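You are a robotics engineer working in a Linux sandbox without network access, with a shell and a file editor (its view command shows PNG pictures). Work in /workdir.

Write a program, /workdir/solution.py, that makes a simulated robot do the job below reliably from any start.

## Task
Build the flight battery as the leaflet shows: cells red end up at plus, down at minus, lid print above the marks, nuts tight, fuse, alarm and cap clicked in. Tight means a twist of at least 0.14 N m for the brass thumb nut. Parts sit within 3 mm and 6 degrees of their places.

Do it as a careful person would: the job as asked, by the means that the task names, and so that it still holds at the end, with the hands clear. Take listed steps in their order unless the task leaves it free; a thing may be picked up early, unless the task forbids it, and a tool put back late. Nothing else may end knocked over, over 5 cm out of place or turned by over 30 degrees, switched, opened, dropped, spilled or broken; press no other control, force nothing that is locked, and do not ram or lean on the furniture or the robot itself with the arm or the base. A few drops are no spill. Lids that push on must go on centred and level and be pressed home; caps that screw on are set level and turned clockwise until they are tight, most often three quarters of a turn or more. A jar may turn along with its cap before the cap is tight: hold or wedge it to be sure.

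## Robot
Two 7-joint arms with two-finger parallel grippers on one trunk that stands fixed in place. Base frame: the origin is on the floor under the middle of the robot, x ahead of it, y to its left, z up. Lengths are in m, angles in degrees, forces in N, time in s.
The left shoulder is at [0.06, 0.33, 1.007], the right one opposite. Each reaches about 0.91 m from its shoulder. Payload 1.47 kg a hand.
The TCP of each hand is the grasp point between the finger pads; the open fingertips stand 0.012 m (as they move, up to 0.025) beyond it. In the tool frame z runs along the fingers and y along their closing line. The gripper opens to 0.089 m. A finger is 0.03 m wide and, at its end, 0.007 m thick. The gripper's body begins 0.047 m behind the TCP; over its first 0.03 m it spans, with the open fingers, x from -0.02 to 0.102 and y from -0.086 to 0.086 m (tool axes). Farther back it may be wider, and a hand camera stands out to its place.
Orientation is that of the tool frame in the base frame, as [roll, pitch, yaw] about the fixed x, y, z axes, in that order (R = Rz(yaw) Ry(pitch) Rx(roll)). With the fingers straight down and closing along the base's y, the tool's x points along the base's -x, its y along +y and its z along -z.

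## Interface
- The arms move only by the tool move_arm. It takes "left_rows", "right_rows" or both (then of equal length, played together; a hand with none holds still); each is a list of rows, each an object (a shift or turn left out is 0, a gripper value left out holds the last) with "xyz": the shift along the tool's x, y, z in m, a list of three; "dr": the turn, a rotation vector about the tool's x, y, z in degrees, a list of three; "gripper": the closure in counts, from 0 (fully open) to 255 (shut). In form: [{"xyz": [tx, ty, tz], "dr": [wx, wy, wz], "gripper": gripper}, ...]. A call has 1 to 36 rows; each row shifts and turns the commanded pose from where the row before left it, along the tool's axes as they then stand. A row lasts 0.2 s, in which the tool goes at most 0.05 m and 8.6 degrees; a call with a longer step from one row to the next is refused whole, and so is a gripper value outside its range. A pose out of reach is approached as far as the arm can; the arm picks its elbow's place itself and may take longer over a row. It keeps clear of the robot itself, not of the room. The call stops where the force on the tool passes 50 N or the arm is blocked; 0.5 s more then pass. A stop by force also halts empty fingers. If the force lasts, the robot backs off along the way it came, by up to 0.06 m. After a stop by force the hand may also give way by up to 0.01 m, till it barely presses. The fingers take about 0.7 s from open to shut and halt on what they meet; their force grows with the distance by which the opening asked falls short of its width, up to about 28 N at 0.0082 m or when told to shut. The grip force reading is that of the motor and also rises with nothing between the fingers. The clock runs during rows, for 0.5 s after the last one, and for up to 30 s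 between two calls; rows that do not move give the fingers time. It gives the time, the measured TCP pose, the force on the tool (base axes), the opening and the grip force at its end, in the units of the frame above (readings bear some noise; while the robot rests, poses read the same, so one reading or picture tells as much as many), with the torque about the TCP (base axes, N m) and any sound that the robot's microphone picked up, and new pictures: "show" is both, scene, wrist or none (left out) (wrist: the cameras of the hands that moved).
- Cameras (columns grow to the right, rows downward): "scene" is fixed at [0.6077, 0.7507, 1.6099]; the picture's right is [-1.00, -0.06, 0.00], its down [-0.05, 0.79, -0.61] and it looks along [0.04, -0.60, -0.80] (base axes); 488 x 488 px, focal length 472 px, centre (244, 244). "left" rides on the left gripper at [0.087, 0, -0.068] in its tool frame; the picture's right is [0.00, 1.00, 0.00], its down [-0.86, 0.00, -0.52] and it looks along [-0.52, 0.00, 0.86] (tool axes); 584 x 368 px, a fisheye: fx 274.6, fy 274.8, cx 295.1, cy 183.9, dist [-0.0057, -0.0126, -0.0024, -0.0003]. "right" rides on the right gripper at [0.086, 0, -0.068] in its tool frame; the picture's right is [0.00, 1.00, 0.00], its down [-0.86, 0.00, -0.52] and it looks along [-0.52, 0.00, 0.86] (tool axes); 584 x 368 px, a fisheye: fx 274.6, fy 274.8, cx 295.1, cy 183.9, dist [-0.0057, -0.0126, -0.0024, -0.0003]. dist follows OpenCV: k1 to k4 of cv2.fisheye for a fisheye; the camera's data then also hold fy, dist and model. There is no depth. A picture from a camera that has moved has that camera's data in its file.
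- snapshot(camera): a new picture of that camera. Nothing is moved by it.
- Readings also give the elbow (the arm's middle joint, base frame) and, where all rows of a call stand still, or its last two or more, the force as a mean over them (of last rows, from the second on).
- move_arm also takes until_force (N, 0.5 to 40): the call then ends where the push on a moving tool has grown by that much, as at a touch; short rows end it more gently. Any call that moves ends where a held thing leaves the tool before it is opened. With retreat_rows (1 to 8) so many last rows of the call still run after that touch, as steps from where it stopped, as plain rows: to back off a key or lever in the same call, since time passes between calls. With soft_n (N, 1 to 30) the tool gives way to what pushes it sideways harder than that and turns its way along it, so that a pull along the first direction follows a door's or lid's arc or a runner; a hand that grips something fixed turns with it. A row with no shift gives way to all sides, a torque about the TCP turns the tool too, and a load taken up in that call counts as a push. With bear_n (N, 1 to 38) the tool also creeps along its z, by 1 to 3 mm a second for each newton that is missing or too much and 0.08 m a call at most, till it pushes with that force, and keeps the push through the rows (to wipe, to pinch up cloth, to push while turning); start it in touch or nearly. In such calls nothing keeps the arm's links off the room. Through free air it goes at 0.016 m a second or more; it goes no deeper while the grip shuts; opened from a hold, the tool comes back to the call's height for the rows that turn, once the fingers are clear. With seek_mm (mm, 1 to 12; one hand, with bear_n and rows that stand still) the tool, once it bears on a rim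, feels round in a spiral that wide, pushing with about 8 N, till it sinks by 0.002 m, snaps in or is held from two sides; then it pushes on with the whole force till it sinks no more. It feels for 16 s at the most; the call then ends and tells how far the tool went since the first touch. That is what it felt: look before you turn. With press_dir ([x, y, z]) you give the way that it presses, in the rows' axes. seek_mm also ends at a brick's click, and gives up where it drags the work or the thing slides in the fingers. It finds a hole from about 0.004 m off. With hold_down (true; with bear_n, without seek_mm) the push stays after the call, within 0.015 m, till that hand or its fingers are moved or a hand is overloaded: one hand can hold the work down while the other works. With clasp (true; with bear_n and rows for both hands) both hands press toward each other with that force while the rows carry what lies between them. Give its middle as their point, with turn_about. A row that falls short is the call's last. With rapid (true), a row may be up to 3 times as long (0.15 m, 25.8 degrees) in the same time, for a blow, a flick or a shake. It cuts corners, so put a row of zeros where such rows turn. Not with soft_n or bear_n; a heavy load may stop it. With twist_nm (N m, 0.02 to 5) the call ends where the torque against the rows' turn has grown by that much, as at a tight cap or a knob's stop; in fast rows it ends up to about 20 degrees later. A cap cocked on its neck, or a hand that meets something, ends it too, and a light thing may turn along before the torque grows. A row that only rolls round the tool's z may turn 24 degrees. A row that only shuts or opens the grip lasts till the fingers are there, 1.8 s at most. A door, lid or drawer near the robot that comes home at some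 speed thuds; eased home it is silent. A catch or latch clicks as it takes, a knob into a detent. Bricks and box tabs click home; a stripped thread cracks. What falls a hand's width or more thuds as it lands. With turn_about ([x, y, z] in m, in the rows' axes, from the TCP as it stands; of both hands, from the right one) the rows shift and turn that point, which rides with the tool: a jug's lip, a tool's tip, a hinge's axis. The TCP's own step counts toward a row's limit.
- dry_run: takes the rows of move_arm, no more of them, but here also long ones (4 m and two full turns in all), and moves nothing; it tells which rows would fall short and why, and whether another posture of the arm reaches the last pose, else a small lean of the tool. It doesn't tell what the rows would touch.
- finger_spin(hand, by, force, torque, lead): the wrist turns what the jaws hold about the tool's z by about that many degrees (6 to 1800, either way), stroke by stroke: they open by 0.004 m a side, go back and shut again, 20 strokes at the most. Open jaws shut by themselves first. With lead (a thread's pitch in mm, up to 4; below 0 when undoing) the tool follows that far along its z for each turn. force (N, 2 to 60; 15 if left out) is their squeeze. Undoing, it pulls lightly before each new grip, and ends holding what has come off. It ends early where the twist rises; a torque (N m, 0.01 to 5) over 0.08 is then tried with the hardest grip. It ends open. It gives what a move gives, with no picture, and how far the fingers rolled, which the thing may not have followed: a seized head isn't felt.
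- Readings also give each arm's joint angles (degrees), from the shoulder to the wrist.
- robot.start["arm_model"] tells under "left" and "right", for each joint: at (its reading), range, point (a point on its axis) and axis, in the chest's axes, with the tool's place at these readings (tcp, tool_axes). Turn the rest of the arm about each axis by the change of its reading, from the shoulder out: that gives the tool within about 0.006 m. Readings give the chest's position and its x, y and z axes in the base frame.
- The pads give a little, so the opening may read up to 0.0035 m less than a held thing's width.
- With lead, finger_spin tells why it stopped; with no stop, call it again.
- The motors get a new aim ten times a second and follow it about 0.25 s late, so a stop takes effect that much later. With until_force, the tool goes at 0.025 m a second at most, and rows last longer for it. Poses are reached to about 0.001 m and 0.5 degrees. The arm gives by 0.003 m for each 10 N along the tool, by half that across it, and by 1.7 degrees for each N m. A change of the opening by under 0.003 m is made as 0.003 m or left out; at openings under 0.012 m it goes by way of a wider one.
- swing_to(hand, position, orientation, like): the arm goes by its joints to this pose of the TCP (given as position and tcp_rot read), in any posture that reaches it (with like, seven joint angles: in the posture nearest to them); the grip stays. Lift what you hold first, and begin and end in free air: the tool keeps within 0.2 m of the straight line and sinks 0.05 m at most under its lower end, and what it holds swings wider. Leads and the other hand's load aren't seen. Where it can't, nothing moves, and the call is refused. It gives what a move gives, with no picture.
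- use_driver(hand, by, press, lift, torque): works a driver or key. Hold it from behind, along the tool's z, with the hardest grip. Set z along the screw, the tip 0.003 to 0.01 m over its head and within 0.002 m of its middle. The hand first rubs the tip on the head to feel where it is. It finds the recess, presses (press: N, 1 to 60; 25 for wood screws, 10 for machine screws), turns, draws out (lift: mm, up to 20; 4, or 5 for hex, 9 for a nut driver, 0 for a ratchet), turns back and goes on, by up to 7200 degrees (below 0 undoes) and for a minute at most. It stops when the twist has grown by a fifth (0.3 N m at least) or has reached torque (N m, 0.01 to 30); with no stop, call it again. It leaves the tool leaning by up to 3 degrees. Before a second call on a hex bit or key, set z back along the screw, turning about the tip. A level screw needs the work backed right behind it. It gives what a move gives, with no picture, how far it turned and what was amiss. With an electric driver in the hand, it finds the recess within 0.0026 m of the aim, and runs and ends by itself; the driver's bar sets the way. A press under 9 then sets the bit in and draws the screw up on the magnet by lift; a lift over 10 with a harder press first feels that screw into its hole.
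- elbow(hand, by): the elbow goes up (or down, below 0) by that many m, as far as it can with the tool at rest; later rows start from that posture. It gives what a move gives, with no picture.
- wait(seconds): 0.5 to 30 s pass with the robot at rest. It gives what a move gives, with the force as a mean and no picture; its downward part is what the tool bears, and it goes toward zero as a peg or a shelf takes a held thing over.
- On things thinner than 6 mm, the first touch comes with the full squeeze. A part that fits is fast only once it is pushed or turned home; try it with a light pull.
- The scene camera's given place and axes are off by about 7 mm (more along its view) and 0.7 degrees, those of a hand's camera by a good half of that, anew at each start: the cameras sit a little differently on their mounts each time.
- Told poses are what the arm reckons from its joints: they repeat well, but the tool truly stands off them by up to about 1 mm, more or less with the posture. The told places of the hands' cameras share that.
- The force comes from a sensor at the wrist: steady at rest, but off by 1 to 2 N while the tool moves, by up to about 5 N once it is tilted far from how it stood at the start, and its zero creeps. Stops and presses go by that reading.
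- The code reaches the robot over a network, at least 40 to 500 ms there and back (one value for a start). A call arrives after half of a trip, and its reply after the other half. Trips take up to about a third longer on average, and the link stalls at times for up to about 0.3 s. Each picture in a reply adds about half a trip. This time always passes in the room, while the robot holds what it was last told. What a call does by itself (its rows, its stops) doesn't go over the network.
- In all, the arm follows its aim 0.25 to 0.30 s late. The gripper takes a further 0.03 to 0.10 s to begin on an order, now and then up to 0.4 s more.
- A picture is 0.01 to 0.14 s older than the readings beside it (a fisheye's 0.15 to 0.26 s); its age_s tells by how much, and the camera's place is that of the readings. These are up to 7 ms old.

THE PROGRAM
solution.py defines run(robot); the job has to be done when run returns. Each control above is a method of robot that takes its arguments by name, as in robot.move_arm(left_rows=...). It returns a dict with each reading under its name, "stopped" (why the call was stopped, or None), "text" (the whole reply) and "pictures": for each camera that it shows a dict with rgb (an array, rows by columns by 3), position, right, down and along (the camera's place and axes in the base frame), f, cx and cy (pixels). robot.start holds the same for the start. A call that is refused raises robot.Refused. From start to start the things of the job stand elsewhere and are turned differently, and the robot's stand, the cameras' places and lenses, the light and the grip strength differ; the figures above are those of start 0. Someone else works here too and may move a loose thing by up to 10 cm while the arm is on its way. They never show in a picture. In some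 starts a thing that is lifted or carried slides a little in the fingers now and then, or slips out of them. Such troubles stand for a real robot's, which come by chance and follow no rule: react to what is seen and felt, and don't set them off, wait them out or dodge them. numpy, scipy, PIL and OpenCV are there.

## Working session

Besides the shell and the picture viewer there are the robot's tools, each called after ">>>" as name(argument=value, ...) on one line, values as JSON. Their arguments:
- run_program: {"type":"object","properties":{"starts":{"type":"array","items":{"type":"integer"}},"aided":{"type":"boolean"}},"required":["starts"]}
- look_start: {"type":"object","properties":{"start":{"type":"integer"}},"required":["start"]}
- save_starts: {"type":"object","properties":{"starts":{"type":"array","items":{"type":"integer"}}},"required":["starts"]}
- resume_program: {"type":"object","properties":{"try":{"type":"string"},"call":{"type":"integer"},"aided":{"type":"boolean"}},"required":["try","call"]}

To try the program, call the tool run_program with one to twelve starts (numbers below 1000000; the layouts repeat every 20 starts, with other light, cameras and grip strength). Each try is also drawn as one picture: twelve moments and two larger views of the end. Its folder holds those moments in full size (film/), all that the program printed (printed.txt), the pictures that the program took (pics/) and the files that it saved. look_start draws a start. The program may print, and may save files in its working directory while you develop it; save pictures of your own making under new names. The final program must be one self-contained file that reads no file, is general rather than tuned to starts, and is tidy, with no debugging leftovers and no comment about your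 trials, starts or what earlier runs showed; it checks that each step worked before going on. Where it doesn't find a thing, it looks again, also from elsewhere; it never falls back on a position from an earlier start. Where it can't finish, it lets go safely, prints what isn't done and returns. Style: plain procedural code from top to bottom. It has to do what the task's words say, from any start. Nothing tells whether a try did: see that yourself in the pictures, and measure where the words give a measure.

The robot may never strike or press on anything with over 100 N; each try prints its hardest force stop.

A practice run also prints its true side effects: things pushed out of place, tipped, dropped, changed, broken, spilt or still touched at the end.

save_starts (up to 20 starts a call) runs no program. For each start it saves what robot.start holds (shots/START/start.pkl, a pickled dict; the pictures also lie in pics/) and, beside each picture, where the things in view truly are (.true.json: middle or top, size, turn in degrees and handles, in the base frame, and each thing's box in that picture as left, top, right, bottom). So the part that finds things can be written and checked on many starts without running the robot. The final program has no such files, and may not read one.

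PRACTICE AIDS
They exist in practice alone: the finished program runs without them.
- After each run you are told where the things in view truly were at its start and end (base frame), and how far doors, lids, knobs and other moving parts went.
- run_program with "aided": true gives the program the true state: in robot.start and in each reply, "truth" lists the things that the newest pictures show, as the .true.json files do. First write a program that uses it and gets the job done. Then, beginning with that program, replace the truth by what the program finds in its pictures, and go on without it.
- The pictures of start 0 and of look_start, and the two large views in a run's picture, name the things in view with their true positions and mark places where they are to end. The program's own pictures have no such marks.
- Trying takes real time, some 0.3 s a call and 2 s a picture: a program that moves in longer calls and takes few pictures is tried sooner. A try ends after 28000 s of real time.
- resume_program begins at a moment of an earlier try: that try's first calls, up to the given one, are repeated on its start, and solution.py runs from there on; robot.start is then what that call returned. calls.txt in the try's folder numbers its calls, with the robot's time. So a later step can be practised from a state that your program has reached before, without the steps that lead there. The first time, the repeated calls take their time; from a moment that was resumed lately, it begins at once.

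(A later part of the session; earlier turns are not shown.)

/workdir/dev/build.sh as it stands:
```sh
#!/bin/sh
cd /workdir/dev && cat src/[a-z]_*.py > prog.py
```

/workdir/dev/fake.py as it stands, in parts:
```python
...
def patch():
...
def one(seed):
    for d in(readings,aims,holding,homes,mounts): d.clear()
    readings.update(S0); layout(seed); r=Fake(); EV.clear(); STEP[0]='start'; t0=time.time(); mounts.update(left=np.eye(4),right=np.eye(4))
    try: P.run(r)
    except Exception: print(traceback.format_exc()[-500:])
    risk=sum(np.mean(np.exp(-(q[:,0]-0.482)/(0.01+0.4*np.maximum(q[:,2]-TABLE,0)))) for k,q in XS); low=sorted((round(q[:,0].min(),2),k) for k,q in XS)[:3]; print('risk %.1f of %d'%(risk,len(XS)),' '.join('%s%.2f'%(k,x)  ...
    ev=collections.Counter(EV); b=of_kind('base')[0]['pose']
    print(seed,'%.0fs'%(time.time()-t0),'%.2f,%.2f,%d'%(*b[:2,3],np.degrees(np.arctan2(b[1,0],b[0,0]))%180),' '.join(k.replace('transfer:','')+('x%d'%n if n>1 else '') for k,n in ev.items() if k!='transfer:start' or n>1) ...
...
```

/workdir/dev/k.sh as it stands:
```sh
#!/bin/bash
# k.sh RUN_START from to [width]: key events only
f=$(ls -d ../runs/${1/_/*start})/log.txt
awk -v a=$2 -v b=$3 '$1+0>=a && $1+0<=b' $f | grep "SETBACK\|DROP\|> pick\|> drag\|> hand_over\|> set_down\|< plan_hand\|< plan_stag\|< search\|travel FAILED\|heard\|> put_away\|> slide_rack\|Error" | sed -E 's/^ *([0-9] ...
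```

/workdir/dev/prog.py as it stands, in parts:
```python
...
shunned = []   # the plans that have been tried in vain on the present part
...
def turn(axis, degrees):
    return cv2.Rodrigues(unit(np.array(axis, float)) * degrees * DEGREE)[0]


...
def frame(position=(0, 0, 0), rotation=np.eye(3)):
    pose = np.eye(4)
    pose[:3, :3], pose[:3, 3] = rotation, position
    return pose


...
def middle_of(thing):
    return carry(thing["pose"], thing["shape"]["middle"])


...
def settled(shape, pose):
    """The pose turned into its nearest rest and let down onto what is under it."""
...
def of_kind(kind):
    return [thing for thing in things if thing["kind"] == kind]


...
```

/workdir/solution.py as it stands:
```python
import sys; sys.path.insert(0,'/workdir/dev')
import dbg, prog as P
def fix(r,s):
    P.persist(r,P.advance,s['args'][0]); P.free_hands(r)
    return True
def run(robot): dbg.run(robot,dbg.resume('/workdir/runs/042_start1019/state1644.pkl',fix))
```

View /workdir/runs/044_start1019/film.png

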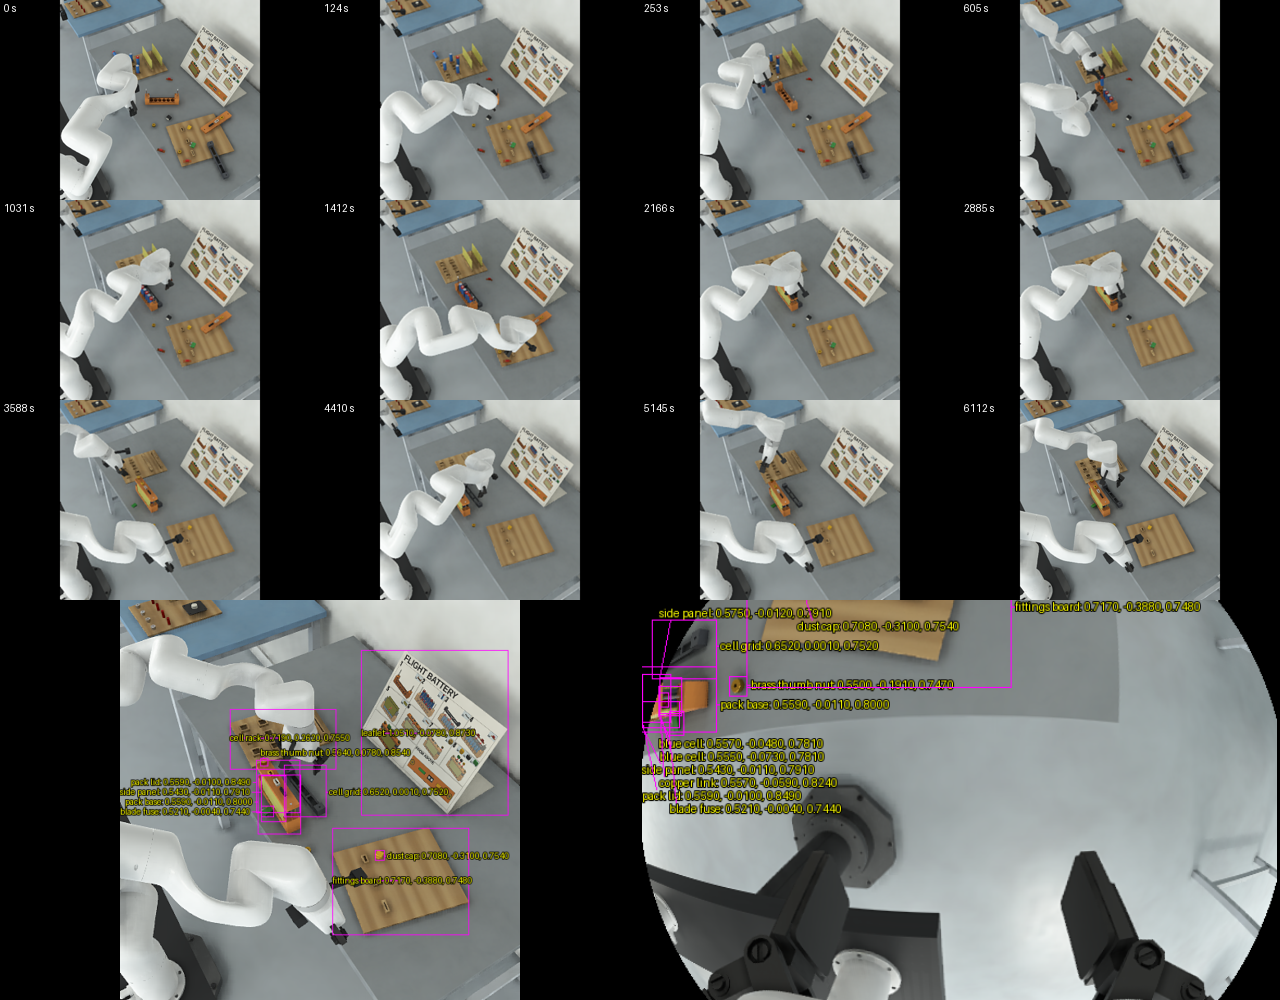

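```bash
cd /workdir/dev; ./k.sh 044_1019 1600 2100 150 | head -30; head -12 ../runs/044_start1019/log.txt | cut -c1-200
```

```text
1660 < search alarm[607 -48 858] up[ 0.08 -0.97 -0.24] yaw-83 
1671 < search alarm[656 54 754] up[ 0.97 -0.08 -0.23] yaw161 3s
1687 < search alarm[651. 4 746] up[ 0.03 1. -0.02] yaw88 4s
1687 SETBACK inspect the alarm does not stay put
1717 < search alarm[655 68 752] up[-0 0 0.69] yaw-89 5s
1729 < search alarm[650 26 746] up[-0.06 -1. -0.02] yaw-91 4s
1742 < search alarm[652 -71. 750] up[-0 0.95 -0.11] yaw89 3s
1755 < search alarm[648 52 745] up[-0.01 1. -0.05] yaw89 3s
1755 SETBACK inspect the alarm does not stay put
1786 < search alarm[655 -7 756] up[ 0.23 0.78 -0.59] yaw92 3s
1801 < search alarm[654 8 746] up[-0.05 1. 0.05] yaw-93 2s
1801 < stage = [None,False] 3s
1835 < search alarm[651 54 747] up[-0.01 -1. 0.03] yaw-88 3s
1852 < search alarm[653. -79 754] up[-0.04 -0.37 -0.93] yaw-6 
1868 < search alarm[ 544 -130 800] up[-0.05 -0.16 0.99] yaw106 
1868 SETBACK inspect the alarm does not stay put
1898 < search alarm[651 -52 749. ] up[0.13 0.91 0 ] yaw-86 3s
1912 < search alarm[652 79 754] up[ 0.06 0.13 -0.99] yaw-7 2s
1929 < search alarm[657 -69. 751] up[-0.15 0.75 0.65] yaw-32 3s
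1943 < search alarm[651 -28 746] up[-0.03 -1. 0.06] yaw-88 
1943 SETBACK inspect the alarm does not stay put
1973 < search alarm[651 -2 747] up[-0.08 0.95 0.32] yaw-91 4s
1989 < search alarm[650 69 750] up[0.38 0.92 0.08] yaw90 2s
2007 < search alarm[651 -71 751] up[-0.01 0.65 0.76] yaw4 
2022 < search alarm[654 74. 755] up[ 0.28 -0.11 -0.95] yaw-111 2s
2022 SETBACK inspect the alarm does not stay put
2052 < search alarm[652 -60 751] up[-0.16 0.98 -0 ] yaw99 4s
2066 < search alarm[651 -23 746] up[-0.01 1. 0.09] yaw90 
2083 < search alarm[655 70 750] up[ 0 -0.91 -0.06] yaw91 2s
2100 < search alarm[654 -74 749] up[-0.12 0.86 0 ] yaw-17 
1644 3468 > advance(seat(alarm [ 0.  0. 20.]))
1644 3468  > inspect(alarm[560.1 -28.7 746.8] up[ 0.  1. -0.] yaw-147.5 m0.53 f0.75)
1645 3468   . move_arm right [ 419.8 -499.9  999.6] F [2.7, 0.7, -1.0] T [-0.1, 0.37, -0.02] w88.5  
1649 3476   views [(1, 'r')]
1654 3484   views [(2, 'r')]
1660 3495   views [(3, 'r')]
1660 3495   < search(alarm [0.5601, -0.0287, 0.7468] 0.1400 [alarm[579.9 -32.2 753.7] up[-0.72  0.69  0.02] yaw30.2 m-0.77 f0.24]) = alarm[607.9 -48.7 858.9] up[ 0.08 -0.97 -0.24] yaw-83.3 m0.31 f0.30
1661 3495   . move_arm right [522.5 -87.4 814.5] F [2.7, 3.0, -1.4] T [-0.16, 0.26, 0.17] w88.5  
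1665 3510   views [(4, 'r')]
1668 3519   views [(5, 'r')]
1671 3526   views [(6, 'r')]
1671 3526   < search(alarm [0.6079, -0.0487, 0.8589] 0.1400 [alarm[604.  -49.8 856.1] up[ 0.64 -0.03  0.77] yaw-85.7 m-0.06 f0.40]) = alarm[656.7  54.5 754.2] up[ 0.97 -0.08 -0.23] yaw161.4 m0.57 f0.5
```

```bash
cd /workdir/dev; cp final_041.py ../solution.py; cat fake.py
```

```text
# kinematics-only harness: real planning code, perfect vision, synthetic layouts (seed>=20) or the cached ones (<20)
import os; os.environ['OMP_NUM_THREADS']=os.environ['OPENBLAS_NUM_THREADS']='1'
import sys,pickle,time,traceback,collections,numpy as np,cv2
cv2.setNumThreads(1)
import prog as P, dbg
from prog import *
S0={k:v for k,v in pickle.load(open('/workdir/shots/0/start.pkl','rb')).items() if k!='pictures'}
def cached(n): return [new_thing(k,p) for k,p in pickle.load(open('cache/things%d.pkl'%n,'rb'))]
def yawed(spot,yaw): return frame(spot,turn(Z,yaw))@frame(-np.array(spot))
def free(t):
    c=carry(t['pose'],t['shape']['corners']); m=middle_of(t)
    return c[:,0].min()>0.484 and c[:,0].max()<(0.9 if is_small(t) else 1.0) and m[0]<0.9 and np.abs(c[:,1]).max()<0.62 and gap(t['shape'],t['pose'],(lambda q:q[q[:,2]>c[:,2].min()+0.002])(cloud_of(things)))>0.003
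def flat_on(t):
    c=carry(t['pose'],t['shape']['corners'])
    for b in things:
        if b['kind'] in BOARDS:
            e=(np.abs(carry(inverse(b['pose']),c)[:,:2])-b['shape']['blocks'][0]['half'][:2]).max(1)
            if e.min()<0.002 and e.max()>0 and (t['kind']=='base' or e.mean()>-0.01) or t['kind']=='base' and e.min()<0.004: return False
    return True
def layout(seed):
    rng=np.random.default_rng(seed); things.clear(); c=rng.uniform(-0.17,0.2)
    if seed<20: things[:]=cached(seed); [ground(t) for t in things]; return
    R,L=cached(rng.integers(20)),cached(rng.integers(20))
    for src,kind,y in((R,'tray',0.55*c-0.28),(L,'rack',0.5*c+0.28)):
        b=[t for t in src if t['kind']==kind][0]
        new=frame((rng.uniform(0.655,0.745),y+rng.uniform(-0.035,0.035),TABLE),turn(Z,-90+rng.uniform(-16,16)))
        for t in src: t['pose']=new@inverse(b['pose'])@t['pose'] if t is not b else t['pose']
        b['pose']=new; things.append(b)
    things.append(new_thing('leaflet',frame((rng.uniform(0.9,0.97),c,TABLE),turn(Z,rng.uniform(-10,10)))@frame(rotation=turn(Y,30))))
    rack=of_kind('rack')[0]; loose=[]
    for t in L:
        loc=carry(inverse(rack['pose']),middle_of(t))*1000
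        held=t['kind']=='cell' and min(np.hypot(loc[0]-x,loc[1]-y) for x in(-60,0,60) for y in(-110,-45))<5
        if t['kind']=='panel' or held: things.append(t)
        elif t['kind']=='cell': loose.append(t)
    base=new_thing('base',frame((rng.uniform(0.6,0.71),0.6*c+0.02+rng.uniform(-0.03,0.03),TABLE),turn(Z,rng.uniform(0,360))))
    for t in [base]+[t for k in('lid','grid','fuse','alarm','cap','link','nut') for t in R if t['kind']==k]+loose:
        p0=t['pose']; m=middle_of(t)
        if t['kind']=='alarm' and m[1]>0.2: p0=shifted(p0,middle_of(things[0])-m); m=middle_of(things[0])
        for k in range(400):
            p=p0 if k==0 and rng.random()<0.5 else shifted(yawed(m,rng.uniform(0,360))@p0,np.r_[rng.uniform(-1,1,2)*((0.02 if t is base else 0.08)+0.0005*k),0])
            t['pose']=settled(t['shape'],p)
            if free(t) and flat_on(t): break
        else: raise Exception('no place')
        things.append(t)
class Fake:
    class Refused(Exception): pass
    def __init__(s): s.start=dict(S0); s.r=dict(S0); s.hits=collections.Counter(); s.calls=0
    def put(s,h,a,pose=None):
        p=chain(h,a[None])[0][0] if pose is None else pose
        if h in holding and holding[h]['thing']['kind'] not in('base','rack'):
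            Q=chain(h,np.linspace(joints(h),a,5))[0]; XS.append((holding[h]['thing']['kind'],(Q@holding[h]['pose']@np.r_[holding[h]['thing']['shape']['middle'],1])[:,:3]))
        s.r[h+'_joint angles']=list(a); s.r[h+'_position']=list(p[:3,3]); s.r[h+'_tcp_rot']=list(Rotation.from_matrix(p[:3,:3]).as_euler('xyz',degrees=True))
    def check(s,h,A,poses,w):
        cloud=obstacles(h); who=[f.name for f in traceback.extract_stack() if f.filename.endswith('prog.py') and f.name not in('move','swing','travel','<genexpr>','set_opening','feel_way')][-1]
        if who in('drag','tilt_in','press_home'): return
        sh=hand_shape(round(w/MM))
        for a,p in zip(A,poses):
            for what,g,lim in(('hand',min(gap(sh,p,cloud,0.002),height_of(sh,p)),-2*MM),('arm',arm_gap(h,a,cloud),-0.015),
                ('held',gap(holding[h]['thing']['shape'],p@holding[h]['pose'],cloud,0.002) if h in holding and who not in('slide','pick') else 1,-2.5*MM)):
                if g<lim and not(what=='held' and STEP[0] in('grid','lid','nut') and who in('lower_in','insert','offer','align')): key='%s:%s:%s'%(what,who,STEP[0]); s.hits[key]=max(s.hits[key],round(-g*1000))
    def reply(s,stopped=None): s.calls+=1; return {**s.r,'stopped':stopped}
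    def wait(s,seconds): return s.reply()
    def move_arm(s,left_rows=None,right_rows=None,**kw):
        h='left' if left_rows else 'right'; rows=left_rows or right_rows; p=tool(h); a=joints(h)
        if 'gripper' in rows[0]:
            w=np.interp(rows[0]['gripper'],(0,64,128,192,220,255),(88.8,66.8,44,22.1,12,0))*MM
            if sys._getframe(2).f_code.co_name=='grasp' and w<shunned[-1]['grip']['width'] and shunned[-1]['grip']['width']<=OPEN+MM and abs(w-squeeze_of(shunned[-1]['grip']))<MM: w=shunned[-1]['grip']['width']
            s.r[h+'_gripper_width']=w; s.check(h,[a],[p],w); return s.reply()
        poses=[]
        for r in rows: p=p@twisted(np.r_[r['xyz'],np.radians(r['dr'])]); poses.append(p)
        A=[]; poses=poses[::-1][::2][::-1]
        for p in poses:
            (b,),(ok,)=solve_joints(h,p[None],a[None])
            if not ok and apart(chain(h,b[None])[0][0],p)>0.004: s.hits['short:%s:%s'%(sys._getframe(2).f_code.co_name,STEP[0])]+=1; s.put(h,b); return s.reply()
            a=b; A.append(a)
        s.check(h,A,poses,s.r[h+'_gripper_width']); s.put(h,a,poses[-1]); return s.reply()
    def swing_to(s,hand,position,orientation,like):
        s.put(hand,np.array(like),frame(position,Rotation.from_euler('xyz',orientation,degrees=True).as_matrix())); return s.reply()
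    def finger_spin(s,**kw): return s.reply('rose to the torque')
STEP=['']; EV=[]; XS=[]
def patch():
    P.pictures=lambda robot,*hands:[{'camera':tool(h)@CAMERA,'hand':h} for h in hands]
    P.measure=lambda groups,*a,**k:np.full((len(groups),2),100.)
    P.expect=P.follow_studs=lambda *a:None; P.is_there=P.calibrate=lambda *a:True
    P.thing_near=lambda kind,views,spot,g:{'pose':g[0],'match':1,'fit':1}
    P.take_stock=lambda robot,aside:P.look_over_table(robot,aside)
    def marks(base,views):
        if (base['pose'][1,0]>0)!=(os.environ.get('FLIP')=='1'): base['pose']=base['pose']@frame(rotation=turn(Z,180))
        return [1,0,1,0,1,0]
    P.read_marks=marks
    P.measure_held=lambda hand,views,others=(),doubts=():np.ones(2)
    def sits(thing,place,*a): thing['pose']=over(place,place['pose'],0); return True
    P.sits=sits; P.press=lambda *a:sounds.append('snap') or 0
    def lower(robot,hands,place,local): move(robot,hands[0],tool_for(hands[0],over(place,local,STATIONS[place['kind']][-1]*MM))); move(robot,hands[0],tool_for(hands[0],over(place,local,PROUD.get(place['kind'],0)))); sounds.append('snap')
    P.lower_in=lower
    sd=P.set_down
    def set_down(robot,hand,goal,release):
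        t=holding[hand]['thing']; sd(robot,hand,goal,release); t['pose']=settled(t['shape'],t['pose'])
    P.set_down=set_down
    def wrap(n,f):
        def g(*a,**k):
            if n=='advance': STEP[0]=a[1]['kind']
            elif n!='require': EV.append('%s:%s'%(n,STEP[0]))
            try: return f(*a,**k)
            except Setback as e:
                if not hasattr(e,'seen'): e.seen=1; EV.append('!'+str(e))
                raise
        setattr(P,n,g)
    for n in('advance','require','transfer','hand_over','drag','make_room'): wrap(n,getattr(P,n))
def one(seed):
    for d in(readings,aims,holding,homes,mounts): d.clear()
    readings.update(S0); layout(seed); r=Fake(); EV.clear(); STEP[0]='start'; t0=time.time(); mounts.update(left=np.eye(4),right=np.eye(4))
    try: P.run(r)
    except Exception: print(traceback.format_exc()[-500:])
    risk=sum(np.mean(np.exp(-(q[:,0]-0.482)/(0.01+0.4*np.maximum(q[:,2]-TABLE,0)))) for k,q in XS); low=sorted((round(q[:,0].min(),2),k) for k,q in XS)[:3]; print('risk %.1f of %d'%(risk,len(XS)),' '.join('%s%.2f'%(k,x) for x,k in low),end=' | '); XS.clear()
    ev=collections.Counter(EV); b=of_kind('base')[0]['pose']
    print(seed,'%.0fs'%(time.time()-t0),'%.2f,%.2f,%d'%(*b[:2,3],np.degrees(np.arctan2(b[1,0],b[0,0]))%180),' '.join(k.replace('transfer:','')+('x%d'%n if n>1 else '') for k,n in ev.items() if k!='transfer:start' or n>1),dict(r.hits) or '',flush=True)
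if __name__=='__main__':
    patch()
    for seed in eval(sys.argv[1]): one(seed)
```

```bash
cd /workdir/dev; sed -i 's/P.expect=P.follow_studs=lambda \*a:None;/P.expect=P.follow_studs=P.is_reversed=lambda *a:None;/' fake.py; cat > t69.py <<'EOF'
import fake
from fake import *
patch()
hv,adv,lo=P.hover,P.advance,P.loosen
S={}
def advance(robot,place):
    k=place['kind']
    if k=='alarm' and 'moved' not in S:
        S['moved']=1; t=of_kind(k)[0]; b=of_kind('base')[0]['pose']; s=b[:3,1]*-np.sign(b[0,1])
        t['pose']=settled(t['shape'],frame(b[:3,3]+0.05*s+0.01*Z,turn(Z,33)@turn(X,90)))
    return adv(robot,place)
def hover(robot,hand,stand,opening):
    k=shunned[-1]['grip']['kind']
    if k in('alarm','link') and k not in S: return False
    return hv(robot,hand,stand,opening)
def loosen(robot,thing):
    S[thing['kind']]=1; print(' loosen',thing['kind'],thing.get('misses'),middle_of(thing).round(3)); return lo(robot,thing)
P.advance,P.hover,P.loosen=advance,hover,loosen
for seed in eval(sys.argv[1]): S.clear(); one(seed)
EOF
(timeout 560 python3 t69.py "[19]" > o1.txt 2>&1 &) ; timeout 560 python3 t69.py "[3]" > o2.txt 2>&1; sleep 20; cat o1.txt o2.txt
```

```text
 loosen link 3 [ 0.5  -0.34  0.75]
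 loosen link 3 [ 0.58 -0.47  0.76]
 loosen alarm 3 [ 0.56 -0.01  0.75]
risk 16.0 of 194 cell0.52 cell0.52 cell0.52 | 19 240s 0.65,0.00,89 !there is no clear way to the linkx6 make_room:linkx2 drag:linkx2 lid nutx2 alarmx4 !there is no clear way to the alarmx3 make_room:alarm {'hand:slide:alarm': 3}
 loosen link 3 [ 0.55 -0.04  0.75]
 loosen alarm 3 [0.6  0.01 0.75]
risk 18.1 of 221 nut0.52 cell0.53 cell0.53 | 3 254s 0.65,0.02,89 startx2 grid !there is no clear way to the linkx6 make_room:link lid nutx3 alarmx4 !there is no clear way to the alarmx3 make_room:alarm drag:alarm {'hand:slide:link': 3}
```

```bash
cd /workdir/dev; ./build.sh; cp prog.py ../solution.py; cp prog.py final_045.py; rm -rf src_045; cp -r src src_045; head -45 prog.py; awk 'length>120' prog.py | wc -l; python3 - <<'EOF'
import ast,re
s=open('/workdir/solution.py').read(); t=ast.parse(s)
names=[n.name for n in t.body if isinstance(n,ast.FunctionDef)]+[x.id for n in t.body if isinstance(n,ast.Assign) for y in n.targets for x in ast.walk(y) if isinstance(x,ast.Name)]
print([n for n in names if len(re.findall(r'\b%s\b'%n,s))<2]); print(re.findall(r'open\(|pickle|truth|print\(',s))
EOF
```

```text
"""Builds the flight battery: finds each part with the hand cameras, then fits it."""
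from contextlib import suppress
from functools import lru_cache, partial
from itertools import groupby, product

import cv2
import numpy as np
from scipy import ndimage
from scipy.spatial.transform import Rotation

MM = 0.001
DEGREE = np.pi / 180
TABLE = 0.740  # its height
FRONT = 0.51   # the least x that is safely on it
X, Y, Z = np.eye(3)
HANDS = ("left", "right")
OTHER = {"left": "right", "right": "left"}

readings = {}  # the robot's latest readings
aims = {}      # each hand's commanded pose, where it is known better than from the readings
holding = {}   # for a hand that holds something: the thing, its pose in the tool frame and the grip
mounts = {}    # each camera's offset from its told place
whites = {}    # how each camera sees the table's grey
things = []    # all that has been found; a part of the pack has its seat under "fitted"
homes = {}     # where a board lay before it was slid
sounds = []    # what has been heard since a part was last taken
shunned = []   # the plans that have been tried in vain on the present part


class Setback(Exception):
    """A step that has not worked."""


def require(outcome, trouble):
    if not outcome:
        raise Setback(trouble)
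    return outcome


# ---------------------------------------------------------------- poses

def unit(v):
    return v / (np.linalg.norm(v, axis=-1, keepdims=True) + 1e-12)


0
['run']
['print(']
```

>>> run_program(starts=[1100,1101,1102,1103,1104,1105,1106,1108,1111,1118])

```text
start 1100: the program ran to its end; ended at 2563 s after 1347 calls; force stops 0; side effects: none; picture: runs/045_start1100/film.png
truly, at the start (base frame, m): pack base middle [0.683, 0.018, 0.8], turned -68.0 degrees; blue cell middle [0.625, 0.528, 0.775], turned 42.0 degrees; blue cell middle [0.558, 0.271, 0.783], turned -96.0 degrees; blue cell middle [0.623, 0.264, 0.783], turned -96.0 degrees; blue cell middle [0.629, 0.324, 0.783], turned -96.0 degrees; blue cell middle [0.552, 0.211, 0.783], turned -96.0 degrees; blue cell middle [0.617, 0.205, 0.783], turned -96.0 degrees; side panel middle [0.713, 0.255, 0.793], turned -96.0 degrees; side panel middle [0.783, 0.249, 0.793], turned -96.0 degrees; cell grid middle [0.74, -0.294, 0.76], turned -92.0 degrees; copper link middle [0.699, -0.125, 0.748], turned -2.0 degrees; copper link middle [0.52, 0.017, 0.748], turned 70.0 degrees; copper link middle [0.495, -0.24, 0.748], turned 99.0 degrees; pack lid middle [0.854, -0.308, 0.756], turned 111.0 degrees; brass thumb nut middle [0.605, -0.338, 0.755], turned -132.0 degrees; brass thumb nut middle [0.546, -0.423, 0.75], turned -2.0 degrees
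truly, at the end (base frame, m): pack base middle [0.609, 0.001, 0.8], turned -91.0 degrees; blue cell middle [0.608, -0.062, 0.781], turned -67.0 degrees; side panel middle [0.593, 0.001, 0.791], turned -91.0 degrees; side panel middle [0.625, 0.0, 0.791], turned -91.0 degrees; cell grid middle [0.609, 0.001, 0.823], turned -91.0 degrees; pack lid middle [0.609, 0.001, 0.846], turned -91.0 degrees; brass thumb nut middle [0.61, 0.09, 0.855], turned 102.0 degrees; brass thumb nut middle [0.608, -0.088, 0.855], turned 14.0 degrees; blade fuse middle [0.61, 0.043, 0.863], turned 89.0 degrees; voltage alarm middle [0.609, 0.001, 0.864], turned 89.0 degrees; dust cap middle [0.608, -0.038, 0.861], turned 89.0 degrees; fittings board middle [0.696, -0.292, 0.748], turned -93.0 degrees; cell rack middle [0.667, 0.259, 0.755], turned -96.0 degrees

start 1101: the program ran to its end; ended at 2758 s after 1431 calls; force stops 0; side effects: none; picture: runs/045_start1101/film.png
truly, at the start (base frame, m): pack base middle [0.649, 0.008, 0.8], turned 58.0 degrees; blue cell middle [0.658, 0.496, 0.775], turned -27.0 degrees; blue cell middle [0.59, 0.256, 0.783], turned -85.0 degrees; blue cell middle [0.682, 0.261, 0.783], turned -160.0 degrees; blue cell middle [0.65, 0.321, 0.783], turned -85.0 degrees; blue cell middle [0.567, 0.177, 0.783], turned 26.0 degrees; blue cell middle [0.66, 0.201, 0.783], turned -85.0 degrees; side panel middle [0.746, 0.269, 0.793], turned -85.0 degrees; side panel middle [0.815, 0.275, 0.793], turned -85.0 degrees; cell grid middle [0.778, 0.007, 0.752], turned 91.0 degrees; copper link middle [0.623, -0.451, 0.748], turned 79.0 degrees; copper link middle [0.645, -0.142, 0.756], turned 113.0 degrees; copper link middle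 [0.705, -0.352, 0.756], turned 118.0 degrees; pack lid middle [0.847, -0.276, 0.758], turned -99.0 degrees; brass thumb nut middle [0.525, -0.075, 0.747], turned 103.0 degrees; brass thumb nut middle [0.609, -0.28, 0.755], turned 171.0 degrees
truly, at the end (base frame, m): pack base middle [0.609, 0.016, 0.8], turned 88.0 degrees; blue cell middle [0.608, -0.046, 0.781], turned 54.0 degrees; side panel middle [0.626, 0.015, 0.791], turned -92.0 degrees; side panel middle [0.594, 0.016, 0.791], turned -92.0 degrees; cell grid middle [0.61, 0.016, 0.823], turned 88.0 degrees; pack lid middle [0.61, 0.016, 0.846], turned 88.0 degrees; brass thumb nut middle [0.606, -0.073, 0.855], turned -56.0 degrees; brass thumb nut middle [0.612, 0.105, 0.855], turned -127.0 degrees; blade fuse middle [0.609, -0.025, 0.863], turned 88.0 degrees; voltage alarm middle [0.61, 0.016, 0.864], turned 88.0 degrees; dust cap middle [0.611, 0.055, 0.861], turned 88.0 degrees; cell rack middle [0.7, 0.265, 0.755], turned -85.0 degrees

start 1102: the program ran to its end; ended at 2306 s after 1305 calls; force stops 0; side effects: none; picture: runs/045_start1102/film.png
truly, at the start (base frame, m): pack base middle [0.633, 0.082, 0.8], turned -27.0 degrees; blue cell middle [0.634, 0.525, 0.775], turned -120.0 degrees; blue cell middle [0.572, 0.285, 0.783], turned -84.0 degrees; blue cell middle [0.637, 0.292, 0.783], turned -84.0 degrees; blue cell middle [0.63, 0.352, 0.783], turned -84.0 degrees; blue cell middle [0.548, 0.229, 0.783], turned -8.0 degrees; blue cell middle [0.643, 0.233, 0.783], turned -84.0 degrees; side panel middle [0.727, 0.302, 0.793], turned -84.0 degrees; side panel middle [0.796, 0.309, 0.793], turned -84.0 degrees; cell grid middle [0.723, -0.384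, 0.76], turned 103.0 degrees; copper link middle [0.592, -0.406, 0.748], turned -77.0 degrees; copper link middle [0.564, -0.277, 0.756], turned -39.0 degrees; copper link middle [0.849, -0.281, 0.748], turned 53.0 degrees; pack lid middle [0.795, -0.25, 0.758], turned -90.0 degrees; brass thumb nut middle [0.524, -0.132, 0.747], turned -63.0 degrees; brass thumb nut middle [0.498, -0.256, 0.747], turned -77.0 degrees
truly, at the end (base frame, m): pack base middle [0.611, -0.002, 0.8], turned -91.0 degrees; blue cell middle [0.61, -0.065, 0.781], turned -100.0 degrees; side panel middle [0.627, -0.003, 0.791], turned -91.0 degrees; side panel middle [0.595, -0.002, 0.791], turned -91.0 degrees; cell grid middle [0.611, -0.001, 0.823], turned 89.0 degrees; pack lid middle [0.611, -0.002, 0.846], turned -91.0 degrees; brass thumb nut middle [0.61, -0.091, 0.855], turned -68.0 degrees; brass thumb nut middle [0.612, 0.087, 0.855], turned 137.0 degrees; blade fuse middle [0.612, 0.039, 0.862], turned 89.0 degrees; voltage alarm middle [0.611, -0.002, 0.864], turned 90.0 degrees; dust cap middle [0.611, -0.041, 0.861], turned 89.0 degrees; cell rack middle [0.682, 0.296, 0.755], turned -84.0 degrees; fittings board middle [0.686, -0.252, 0.748], turned -90.0 degrees

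start 1103: the program ran to its end; ended at 2852 s after 1546 calls; force stops 0; side effects: none; picture: runs/045_start1103/film.png
truly, at the start (base frame, m): pack base middle [0.706, -0.051, 0.8], turned 3.0 degrees; blue cell middle [0.685, 0.402, 0.775], turned 64.0 degrees; blue cell middle [0.57, 0.24, 0.783], turned -90.0 degrees; blue cell middle [0.635, 0.24, 0.783], turned -90.0 degrees; blue cell middle [0.635, 0.3, 0.783], turned -90.0 degrees; blue cell middle [0.628, 0.062, 0.775], turned 98.0 degrees; blue cell middle [0.635, 0.18, 0.783], turned -90.0 degrees; side panel middle [0.726, 0.24, 0.793], turned -90.0 degrees; side panel middle [0.796, 0.24, 0.793], turned -90.0 degrees; cell grid middle [0.791, -0.36, 0.76], turned -85.0 degrees; copper link middle [0.68, -0.506, 0.753], turned 41.0 degrees; copper link middle [0.552, -0.046, 0.748], turned 148.0 degrees; copper link middle [0.658, -0.137, 0.748], turned 1.0 degrees; pack lid middle [0.856, -0.354, 0.758], turned -85.0 degrees; brass thumb nut middle [0.53, -0.258, 0.747], turned 135.0 degrees; brass thumb nut middle [0.643, -0.436, 0.755], turned 90.0 degrees
truly, at the end (base frame, m): pack base middle [0.626, 0.014, 0.8], turned 90.0 degrees; blue cell middle [0.626, -0.048, 0.781], turned 81.0 degrees; side panel middle [0.609, 0.014, 0.791], turned -90.0 degrees; side panel middle [0.641, 0.013, 0.791], turned -90.0 degrees; cell grid middle [0.626, 0.014, 0.823], turned -91.0 degrees; pack lid middle [0.626, 0.014, 0.846], turned 90.0 degrees; brass thumb nut middle [0.625, -0.075, 0.855], turned 29.0 degrees; brass thumb nut middle [0.626, 0.103, 0.855], turned 171.0 degrees; blade fuse middle [0.626, -0.027, 0.862], turned 90.0 degrees; voltage alarm middle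 [0.626, 0.014, 0.864], turned 89.0 degrees; dust cap middle [0.626, 0.053, 0.861], turned 90.0 degrees; fittings board middle [0.741, -0.364, 0.748], turned -85.0 degrees; cell rack middle [0.679, 0.24, 0.755], turned -90.0 degrees

start 1104: the program ran to its end; ended at 2464 s after 1415 calls; force stops 0; side effects: none; picture: runs/045_start1104/film.png
truly, at the start (base frame, m): pack base middle [0.691, 0.022, 0.8], turned -176.0 degrees; blue cell middle [0.552, 0.377, 0.783], turned 132.0 degrees; blue cell middle [0.577, 0.279, 0.783], turned -93.0 degrees; blue cell middle [0.642, 0.275, 0.783], turned -93.0 degrees; blue cell middle [0.645, 0.335, 0.783], turned -93.0 degrees; blue cell middle [0.573, 0.219, 0.783], turned -93.0 degrees; blue cell middle [0.638, 0.216, 0.783], turned -93.0 degrees; side panel middle [0.733, 0.27, 0.793], turned -93.0 degrees; side panel middle [0.802, 0.266, 0.793], turned -93.0 degrees; cell grid middle [0.712, -0.282, 0.76], turned -101.0 degrees; copper link middle [0.844, 0.099, 0.748], turned -12.0 degrees; copper link middle [0.739, -0.429, 0.748], turned 161.0 degrees; copper link middle [0.539, -0.137, 0.754], turned 18.0 degrees; pack lid middle [0.831, -0.242, 0.758], turned -122.0 degrees; brass thumb nut middle [0.511, -0.236, 0.747], turned -98.0 degrees; brass thumb nut middle [0.546, -0.306, 0.755], turned -73.0 degrees
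truly, at the end (base frame, m): pack base middle [0.549, 0.058, 0.8], turned -91.0 degrees; side panel middle [0.565, 0.057, 0.791], turned -91.0 degrees; side panel middle [0.533, 0.059, 0.791], turned -91.0 degrees; cell grid middle [0.548, 0.058, 0.823], turned -91.0 degrees; pack lid middle [0.549, 0.058, 0.846], turned -91.0 degrees; brass thumb nut middle [0.55, 0.147, 0.855], turned -151.0 degrees; brass thumb nut middle [0.547, -0.031, 0.855], turned -59.0 degrees; blade fuse middle [0.549, 0.099, 0.863], turned 89.0 degrees; voltage alarm middle [0.549, 0.058, 0.864], turned 89.0 degrees; dust cap middle [0.548, 0.019, 0.861], turned 89.0 degrees; cell rack middle [0.687, 0.274, 0.755], turned -93.0 degrees; fittings board middle [0.692, -0.252, 0.748], turned -91.0 degrees

start 1105: the program ran to its end; ended at 2239 s after 1251 calls; force stops 0; side effects: none; picture: runs/045_start1105/film.png
truly, at the start (base frame, m): pack base middle [0.673, 0.017, 0.8], turned -33.0 degrees; blue cell middle [0.614, 0.387, 0.783], turned 55.0 degrees; blue cell middle [0.629, 0.284, 0.783], turned -79.0 degrees; blue cell middle [0.693, 0.296, 0.783], turned -79.0 degrees; blue cell middle [0.682, 0.355, 0.783], turned -79.0 degrees; blue cell middle [0.575, 0.129, 0.775], turned 134.0 degrees; blue cell middle [0.704, 0.237, 0.783], turned -79.0 degrees; side panel middle [0.782, 0.313, 0.793], turned -79.0 degrees; side panel middle [0.851, 0.327, 0.793], turned -79.0 degrees; cell grid middle [0.77, -0.272, 0.76], turned -98.0 degrees; copper link middle [0.513, -0.081, 0.748], turned 110.0 degrees; copper link middle [0.524, -0.311, 0.748], turned -90.0 degrees; copper link middle [0.628, -0.303, 0.756], turned -137.0 degrees; pack lid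 middle [0.902, -0.258, 0.756], turned 171.0 degrees; brass thumb nut middle [0.528, -0.235, 0.747], turned -144.0 degrees; brass thumb nut middle [0.596, -0.354, 0.755], turned -27.0 degrees
truly, at the end (base frame, m): pack base middle [0.61, 0.001, 0.8], turned -109.0 degrees; side panel middle [0.626, -0.004, 0.791], turned -109.0 degrees; side panel middle [0.595, 0.005, 0.791], turned -109.0 degrees; cell grid middle [0.61, 0.001, 0.823], turned -109.0 degrees; pack lid middle [0.61, 0.001, 0.846], turned -109.0 degrees; brass thumb nut middle [0.639, 0.085, 0.855], turned 117.0 degrees; brass thumb nut middle [0.582, -0.084, 0.855], turned -2.0 degrees; blade fuse middle [0.624, 0.039, 0.862], turned 71.0 degrees; voltage alarm middle [0.61, 0.001, 0.864], turned 71.0 degrees; dust cap middle [0.597, -0.036, 0.861], turned 71.0 degrees

start 1106: the program ran to its end; ended at 2533 s after 1371 calls; force stops 0; side effects: none; picture: runs/045_start1106/film.png
truly, at the start (base frame, m): pack base middle [0.645, 0.05, 0.8], turned 69.0 degrees; blue cell middle [0.507, 0.314, 0.775], turned -177.0 degrees; blue cell middle [0.598, 0.324, 0.783], turned -98.0 degrees; blue cell middle [0.662, 0.314, 0.783], turned -98.0 degrees; blue cell middle [0.671, 0.373, 0.783], turned -98.0 degrees; blue cell middle [0.589, 0.264, 0.783], turned -98.0 degrees; blue cell middle [0.654, 0.255, 0.783], turned -98.0 degrees; side panel middle [0.752, 0.301, 0.793], turned -98.0 degrees; side panel middle [0.821, 0.291, 0.793], turned -98.0 degrees; cell grid middle [0.775, -0.14, 0.752], turned -11.0 degrees; copper link middle [0.562, -0.116, 0.748], turned -120.0 degrees; copper link middle [0.665, -0.441, 0.756], turned 37.0 degrees; copper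 link middle [0.496, -0.348, 0.748], turned -115.0 degrees; pack lid middle [0.897, -0.334, 0.755], turned 170.0 degrees; brass thumb nut middle [0.549, -0.308, 0.755], turned -99.0 degrees; brass thumb nut middle [0.57, -0.379, 0.755], turned -177.0 degrees
truly, at the end (base frame, m): pack base middle [0.623, 0.016, 0.8], turned 89.0 degrees; blue cell middle [0.623, -0.047, 0.781], turned -148.0 degrees; side panel middle [0.606, 0.015, 0.791], turned -91.0 degrees; side panel middle [0.639, 0.016, 0.791], turned -91.0 degrees; cell grid middle [0.623, 0.016, 0.823], turned 89.0 degrees; pack lid middle [0.623, 0.016, 0.846], turned 90.0 degrees; brass thumb nut middle [0.622, -0.073, 0.855], turned -178.0 degrees; brass thumb nut middle [0.624, 0.105, 0.855], turned 173.0 degrees; blade fuse middle [0.623, -0.025, 0.862], turned 90.0 degrees; voltage alarm middle [0.623, 0.016, 0.864], turned 89.0 degrees; dust cap middle [0.623, 0.055, 0.861], turned 90.0 degrees; fittings board middle [0.688, -0.332, 0.748], turned -87.0 degrees; cell rack middle [0.707, 0.308, 0.755], turned -98.0 degrees

start 1108: the program ran to its end; ended at 2285 s after 1264 calls; force stops 0; side effects: none; picture: runs/045_start1108/film.png
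truly, at the start (base frame, m): pack base middle [0.652, 0.135, 0.8], turned -92.0 degrees; blue cell middle [0.635, 0.456, 0.783], turned 42.0 degrees; blue cell middle [0.621, 0.37, 0.783], turned -85.0 degrees; blue cell middle [0.686, 0.376, 0.783], turned -85.0 degrees; blue cell middle [0.68, 0.436, 0.783], turned -85.0 degrees; blue cell middle [0.609, 0.282, 0.783], turned -180.0 degrees; blue cell middle [0.691, 0.317, 0.783], turned -85.0 degrees; side panel middle [0.776, 0.385, 0.793], turned -85.0 degrees; side panel middle [0.846, 0.392, 0.793], turned -85.0 degrees; cell grid middle [0.746, -0.227, 0.76], turned -91.0 degrees; copper link middle [0.727, 0.157, 0.748], turned 126.0 degrees; copper link middle [0.592, -0.4, 0.748], turned -10.0 degrees; copper link middle [0.722, -0.075, 0.756], turned -111.0 degrees; pack lid middle [0.902, -0.223, 0.755], turned -164.0 degrees; brass thumb nut middle [0.605, -0.074, 0.755], turned 85.0 degrees; brass thumb nut middle [0.56, -0.265, 0.755], turned -137.0 degrees
truly, at the end (base frame, m): pack base middle [0.611, 0.091, 0.8], turned -91.0 degrees; blue cell middle [0.609, 0.028, 0.781], turned -56.0 degrees; side panel middle [0.627, 0.089, 0.791], turned -91.0 degrees; side panel middle [0.595, 0.091, 0.791], turned -91.0 degrees; cell grid middle [0.61, 0.09, 0.823], turned -91.0 degrees; pack lid middle [0.611, 0.09, 0.846], turned -91.0 degrees; brass thumb nut middle [0.609, 0.002, 0.855], turned 73.0 degrees; brass thumb nut middle [0.613, 0.179, 0.855], turned 85.0 degrees; blade fuse middle [0.612, 0.131, 0.862], turned 89.0 degrees; voltage alarm middle [0.611, 0.09, 0.864], turned -91.0 degrees; dust cap middle [0.61, 0.051, 0.861], turned 88.0 degrees; cell rack middle [0.73, 0.381,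 0.755], turned -85.0 degrees

start 1111: the program ran to its end; ended at 2687 s after 1286 calls; force stops 0; side effects: none; picture: runs/045_start1111/film.png
truly, at the start (base frame, m): pack base middle [0.684, -0.04, 0.8], turned 12.0 degrees; blue cell middle [0.511, 0.325, 0.775], turned 117.0 degrees; blue cell middle [0.555, 0.173, 0.783], turned -88.0 degrees; blue cell middle [0.62, 0.175, 0.783], turned -88.0 degrees; blue cell middle [0.618, 0.235, 0.783], turned -88.0 degrees; blue cell middle [0.557, 0.113, 0.783], turned -88.0 degrees; blue cell middle [0.622, 0.115, 0.783], turned -88.0 degrees; side panel middle [0.711, 0.178, 0.793], turned -88.0 degrees; side panel middle [0.781, 0.18, 0.793], turned -88.0 degrees; cell grid middle [0.77, -0.286, 0.76], turned -89.0 degrees; copper link middle [0.53, 0.017, 0.748], turned 30.0 degrees; copper link middle [0.536, -0.11, 0.748], turned 5.0 degrees; copper link middle [0.507, -0.236, 0.748], turned 106.0 degrees; pack lid middle [0.895, -0.337, 0.75], turned 90.0 degrees; brass thumb nut middle [0.608, -0.323, 0.755], turned -87.0 degrees; brass thumb nut middle [0.512, -0.394, 0.747], turned -45.0 degrees
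truly, at the end (base frame, m): pack base middle [0.625, -0.044, 0.8], turned 91.0 degrees; blue cell middle [0.627, -0.107, 0.781], turned 88.0 degrees; side panel middle [0.641, -0.045, 0.791], turned -89.0 degrees; side panel middle [0.609, -0.046, 0.791], turned -89.0 degrees; cell grid middle [0.626, -0.045, 0.823], turned -89.0 degrees; pack lid middle [0.625, -0.045, 0.846], turned 91.0 degrees; brass thumb nut middle [0.623, 0.045, 0.855], turned -85.0 degrees; brass thumb nut middle [0.627, -0.133, 0.855], turned -131.0 degrees; blade fuse middle [0.626, -0.086, 0.863], turned 91.0 degrees; voltage alarm middle [0.625, -0.045, 0.864], turned 91.0 degrees; dust cap middle [0.625, -0.006, 0.861], turned -89.0 degrees; fittings board middle [0.72, -0.287, 0.748], turned -89.0 degrees

start 1118: the program ran to its end; ended at 2816 s after 1351 calls; force stops 0; side effects: none; picture: runs/045_start1118/film.png
truly, at the start (base frame, m): pack base middle [0.7, 0.149, 0.8], turned -19.0 degrees; blue cell middle [0.595, 0.479, 0.783], turned -165.0 degrees; blue cell middle [0.596, 0.376, 0.783], turned -90.0 degrees; blue cell middle [0.661, 0.376, 0.783], turned -90.0 degrees; blue cell middle [0.661, 0.436, 0.783], turned -90.0 degrees; blue cell middle [0.549, 0.195, 0.775], turned -142.0 degrees; blue cell middle [0.661, 0.316, 0.783], turned -90.0 degrees; side panel middle [0.752, 0.377, 0.793], turned -90.0 degrees; side panel middle [0.822, 0.377, 0.793], turned -90.0 degrees; cell grid middle [0.76, -0.399, 0.76], turned 101.0 degrees; copper link middle [0.601, 0.023, 0.748], turned 41.0 degrees; copper link middle [0.618, -0.088, 0.748], turned 45.0 degrees; copper link middle [0.783, 0.019, 0.748], turned -2.0 degrees; pack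 lid middle [0.829, -0.265, 0.758], turned -87.0 degrees; brass thumb nut middle [0.596, -0.116, 0.747], turned 71.0 degrees; brass thumb nut middle [0.498, -0.215, 0.747], turned -90.0 degrees
truly, at the end (base frame, m): pack base middle [0.594, 0.015, 0.8], turned 51.0 degrees; blue cell middle [0.555, -0.034, 0.781], turned -151.0 degrees; side panel middle [0.607, 0.005, 0.791], turned -129.0 degrees; cell grid middle [0.595, 0.015, 0.823], turned 51.0 degrees; pack lid middle [0.595, 0.014, 0.846], turned 51.0 degrees; brass thumb nut middle [0.651, 0.084, 0.855], turned -160.0 degrees; brass thumb nut middle [0.538, -0.054, 0.855], turned -170.0 degrees; blade fuse middle [0.569, -0.018, 0.862], turned 51.0 degrees; voltage alarm middle [0.595, 0.014, 0.864], turned 51.0 degrees; dust cap middle [0.619, 0.045, 0.861], turned -129.0 degrees; cell rack middle [0.706, 0.376, 0.755], turned -90.0 degrees
```

```bash
cd /workdir/dev; cat verify.py; cat ../runs/045_start*/printed.txt | head; python3 verify.py 045 "{1100:(.609,.001,-91),1101:(.609,.016,88),1102:(.611,-.002,-91),1103:(.626,.014,90),1104:(.549,.058,-91),1105:(.61,.001,-109),1106:(.623,.016,89),1108:(.611,.091,-91),1111:(.625,-.044,91),1118:(.594,.015,51)}"
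```

```text
# verify.py RUN : per start, crops of the pack from the marked side (cells in, before panels; and finished)
import sys,glob,json,re,numpy as np,cv2,prog as P
# ends: start -> (x,y,yaw) of the base, truth at the end
ends=eval(sys.argv[2]); rows=[]
for st,(x,y,yaw) in ends.items():
    d='/workdir/runs/%s_start%d'%(sys.argv[1],st); pose=P.frame((x,y,P.TABLE),P.turn(P.Z,yaw))
    spins=[int(l.split()[0]) for l in open(d+'/calls.txt') if 'finger_spin' in l]
    cands=[[],[]]
    for f in glob.glob(d+'/pics/*.json'):
        j=json.load(open(f))
        if 'dist' not in j: continue
        n=int(f.split('/')[-1].split('_')[0]); im=None
        v={'lens':(j['f'],j['fy'],j['cx'],j['cy'],*j['dist']),'camera':P.frame(j['position'],np.transpose([j['right'],j['down'],j['along']])),'rgb':np.zeros((368,584,3))}
        eye=P.carry(P.inverse(pose),v['camera'][:3,3])
        if eye[1]>-0.06 or np.linalg.norm(eye)>0.5: continue
        g=np.moveaxis(np.mgrid[150:-5:-1,-105:105:1],0,-1); pts=np.dstack([g[...,1],np.full(g.shape[:2],-14),g[...,0]])*1e-3
        px=P.pixels_of(v,P.carry(pose,pts))
        if P.in_picture(v,px,0).mean()<0.85: continue
        crop=P.sample(cv2.imread(f[:-4]+'png'),px); b,gr,r=np.moveaxis(crop.astype(float),2,0)
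        blue=((b>1.3*r+10)[80:125,30:180]).mean(); side=P.unit(eye-(0,0,0.06))@(0,-1,0.2)
        if n<spins[0]: cands[0].append((blue+0.3*side+0.0002*n*(blue>0.4),n,crop))
        else: cands[1].append((side+n/1000-3*(crop.max(2)<35).mean(),n,crop))
    t=[max(c,key=lambda c:c[0]) if c else (0,0,np.zeros((155,210,3),np.uint8)) for c in cands]
    ims=[cv2.resize(c[2],None,fx=1.5,fy=1.5,interpolation=cv2.INTER_CUBIC) for c in t]
    for im,c in zip(ims,t): cv2.putText(im,'%d/%d'%(st,c[1]),(2,14),0,0.5,(0,255,255),1)
    rows.append(np.hstack(ims))
if len(rows)%2: rows.append(rows[0]*0)
cv2.imwrite('a.png',np.vstack([np.hstack(rows[i:i+2]) for i in range(0,len(rows),2)]))
```

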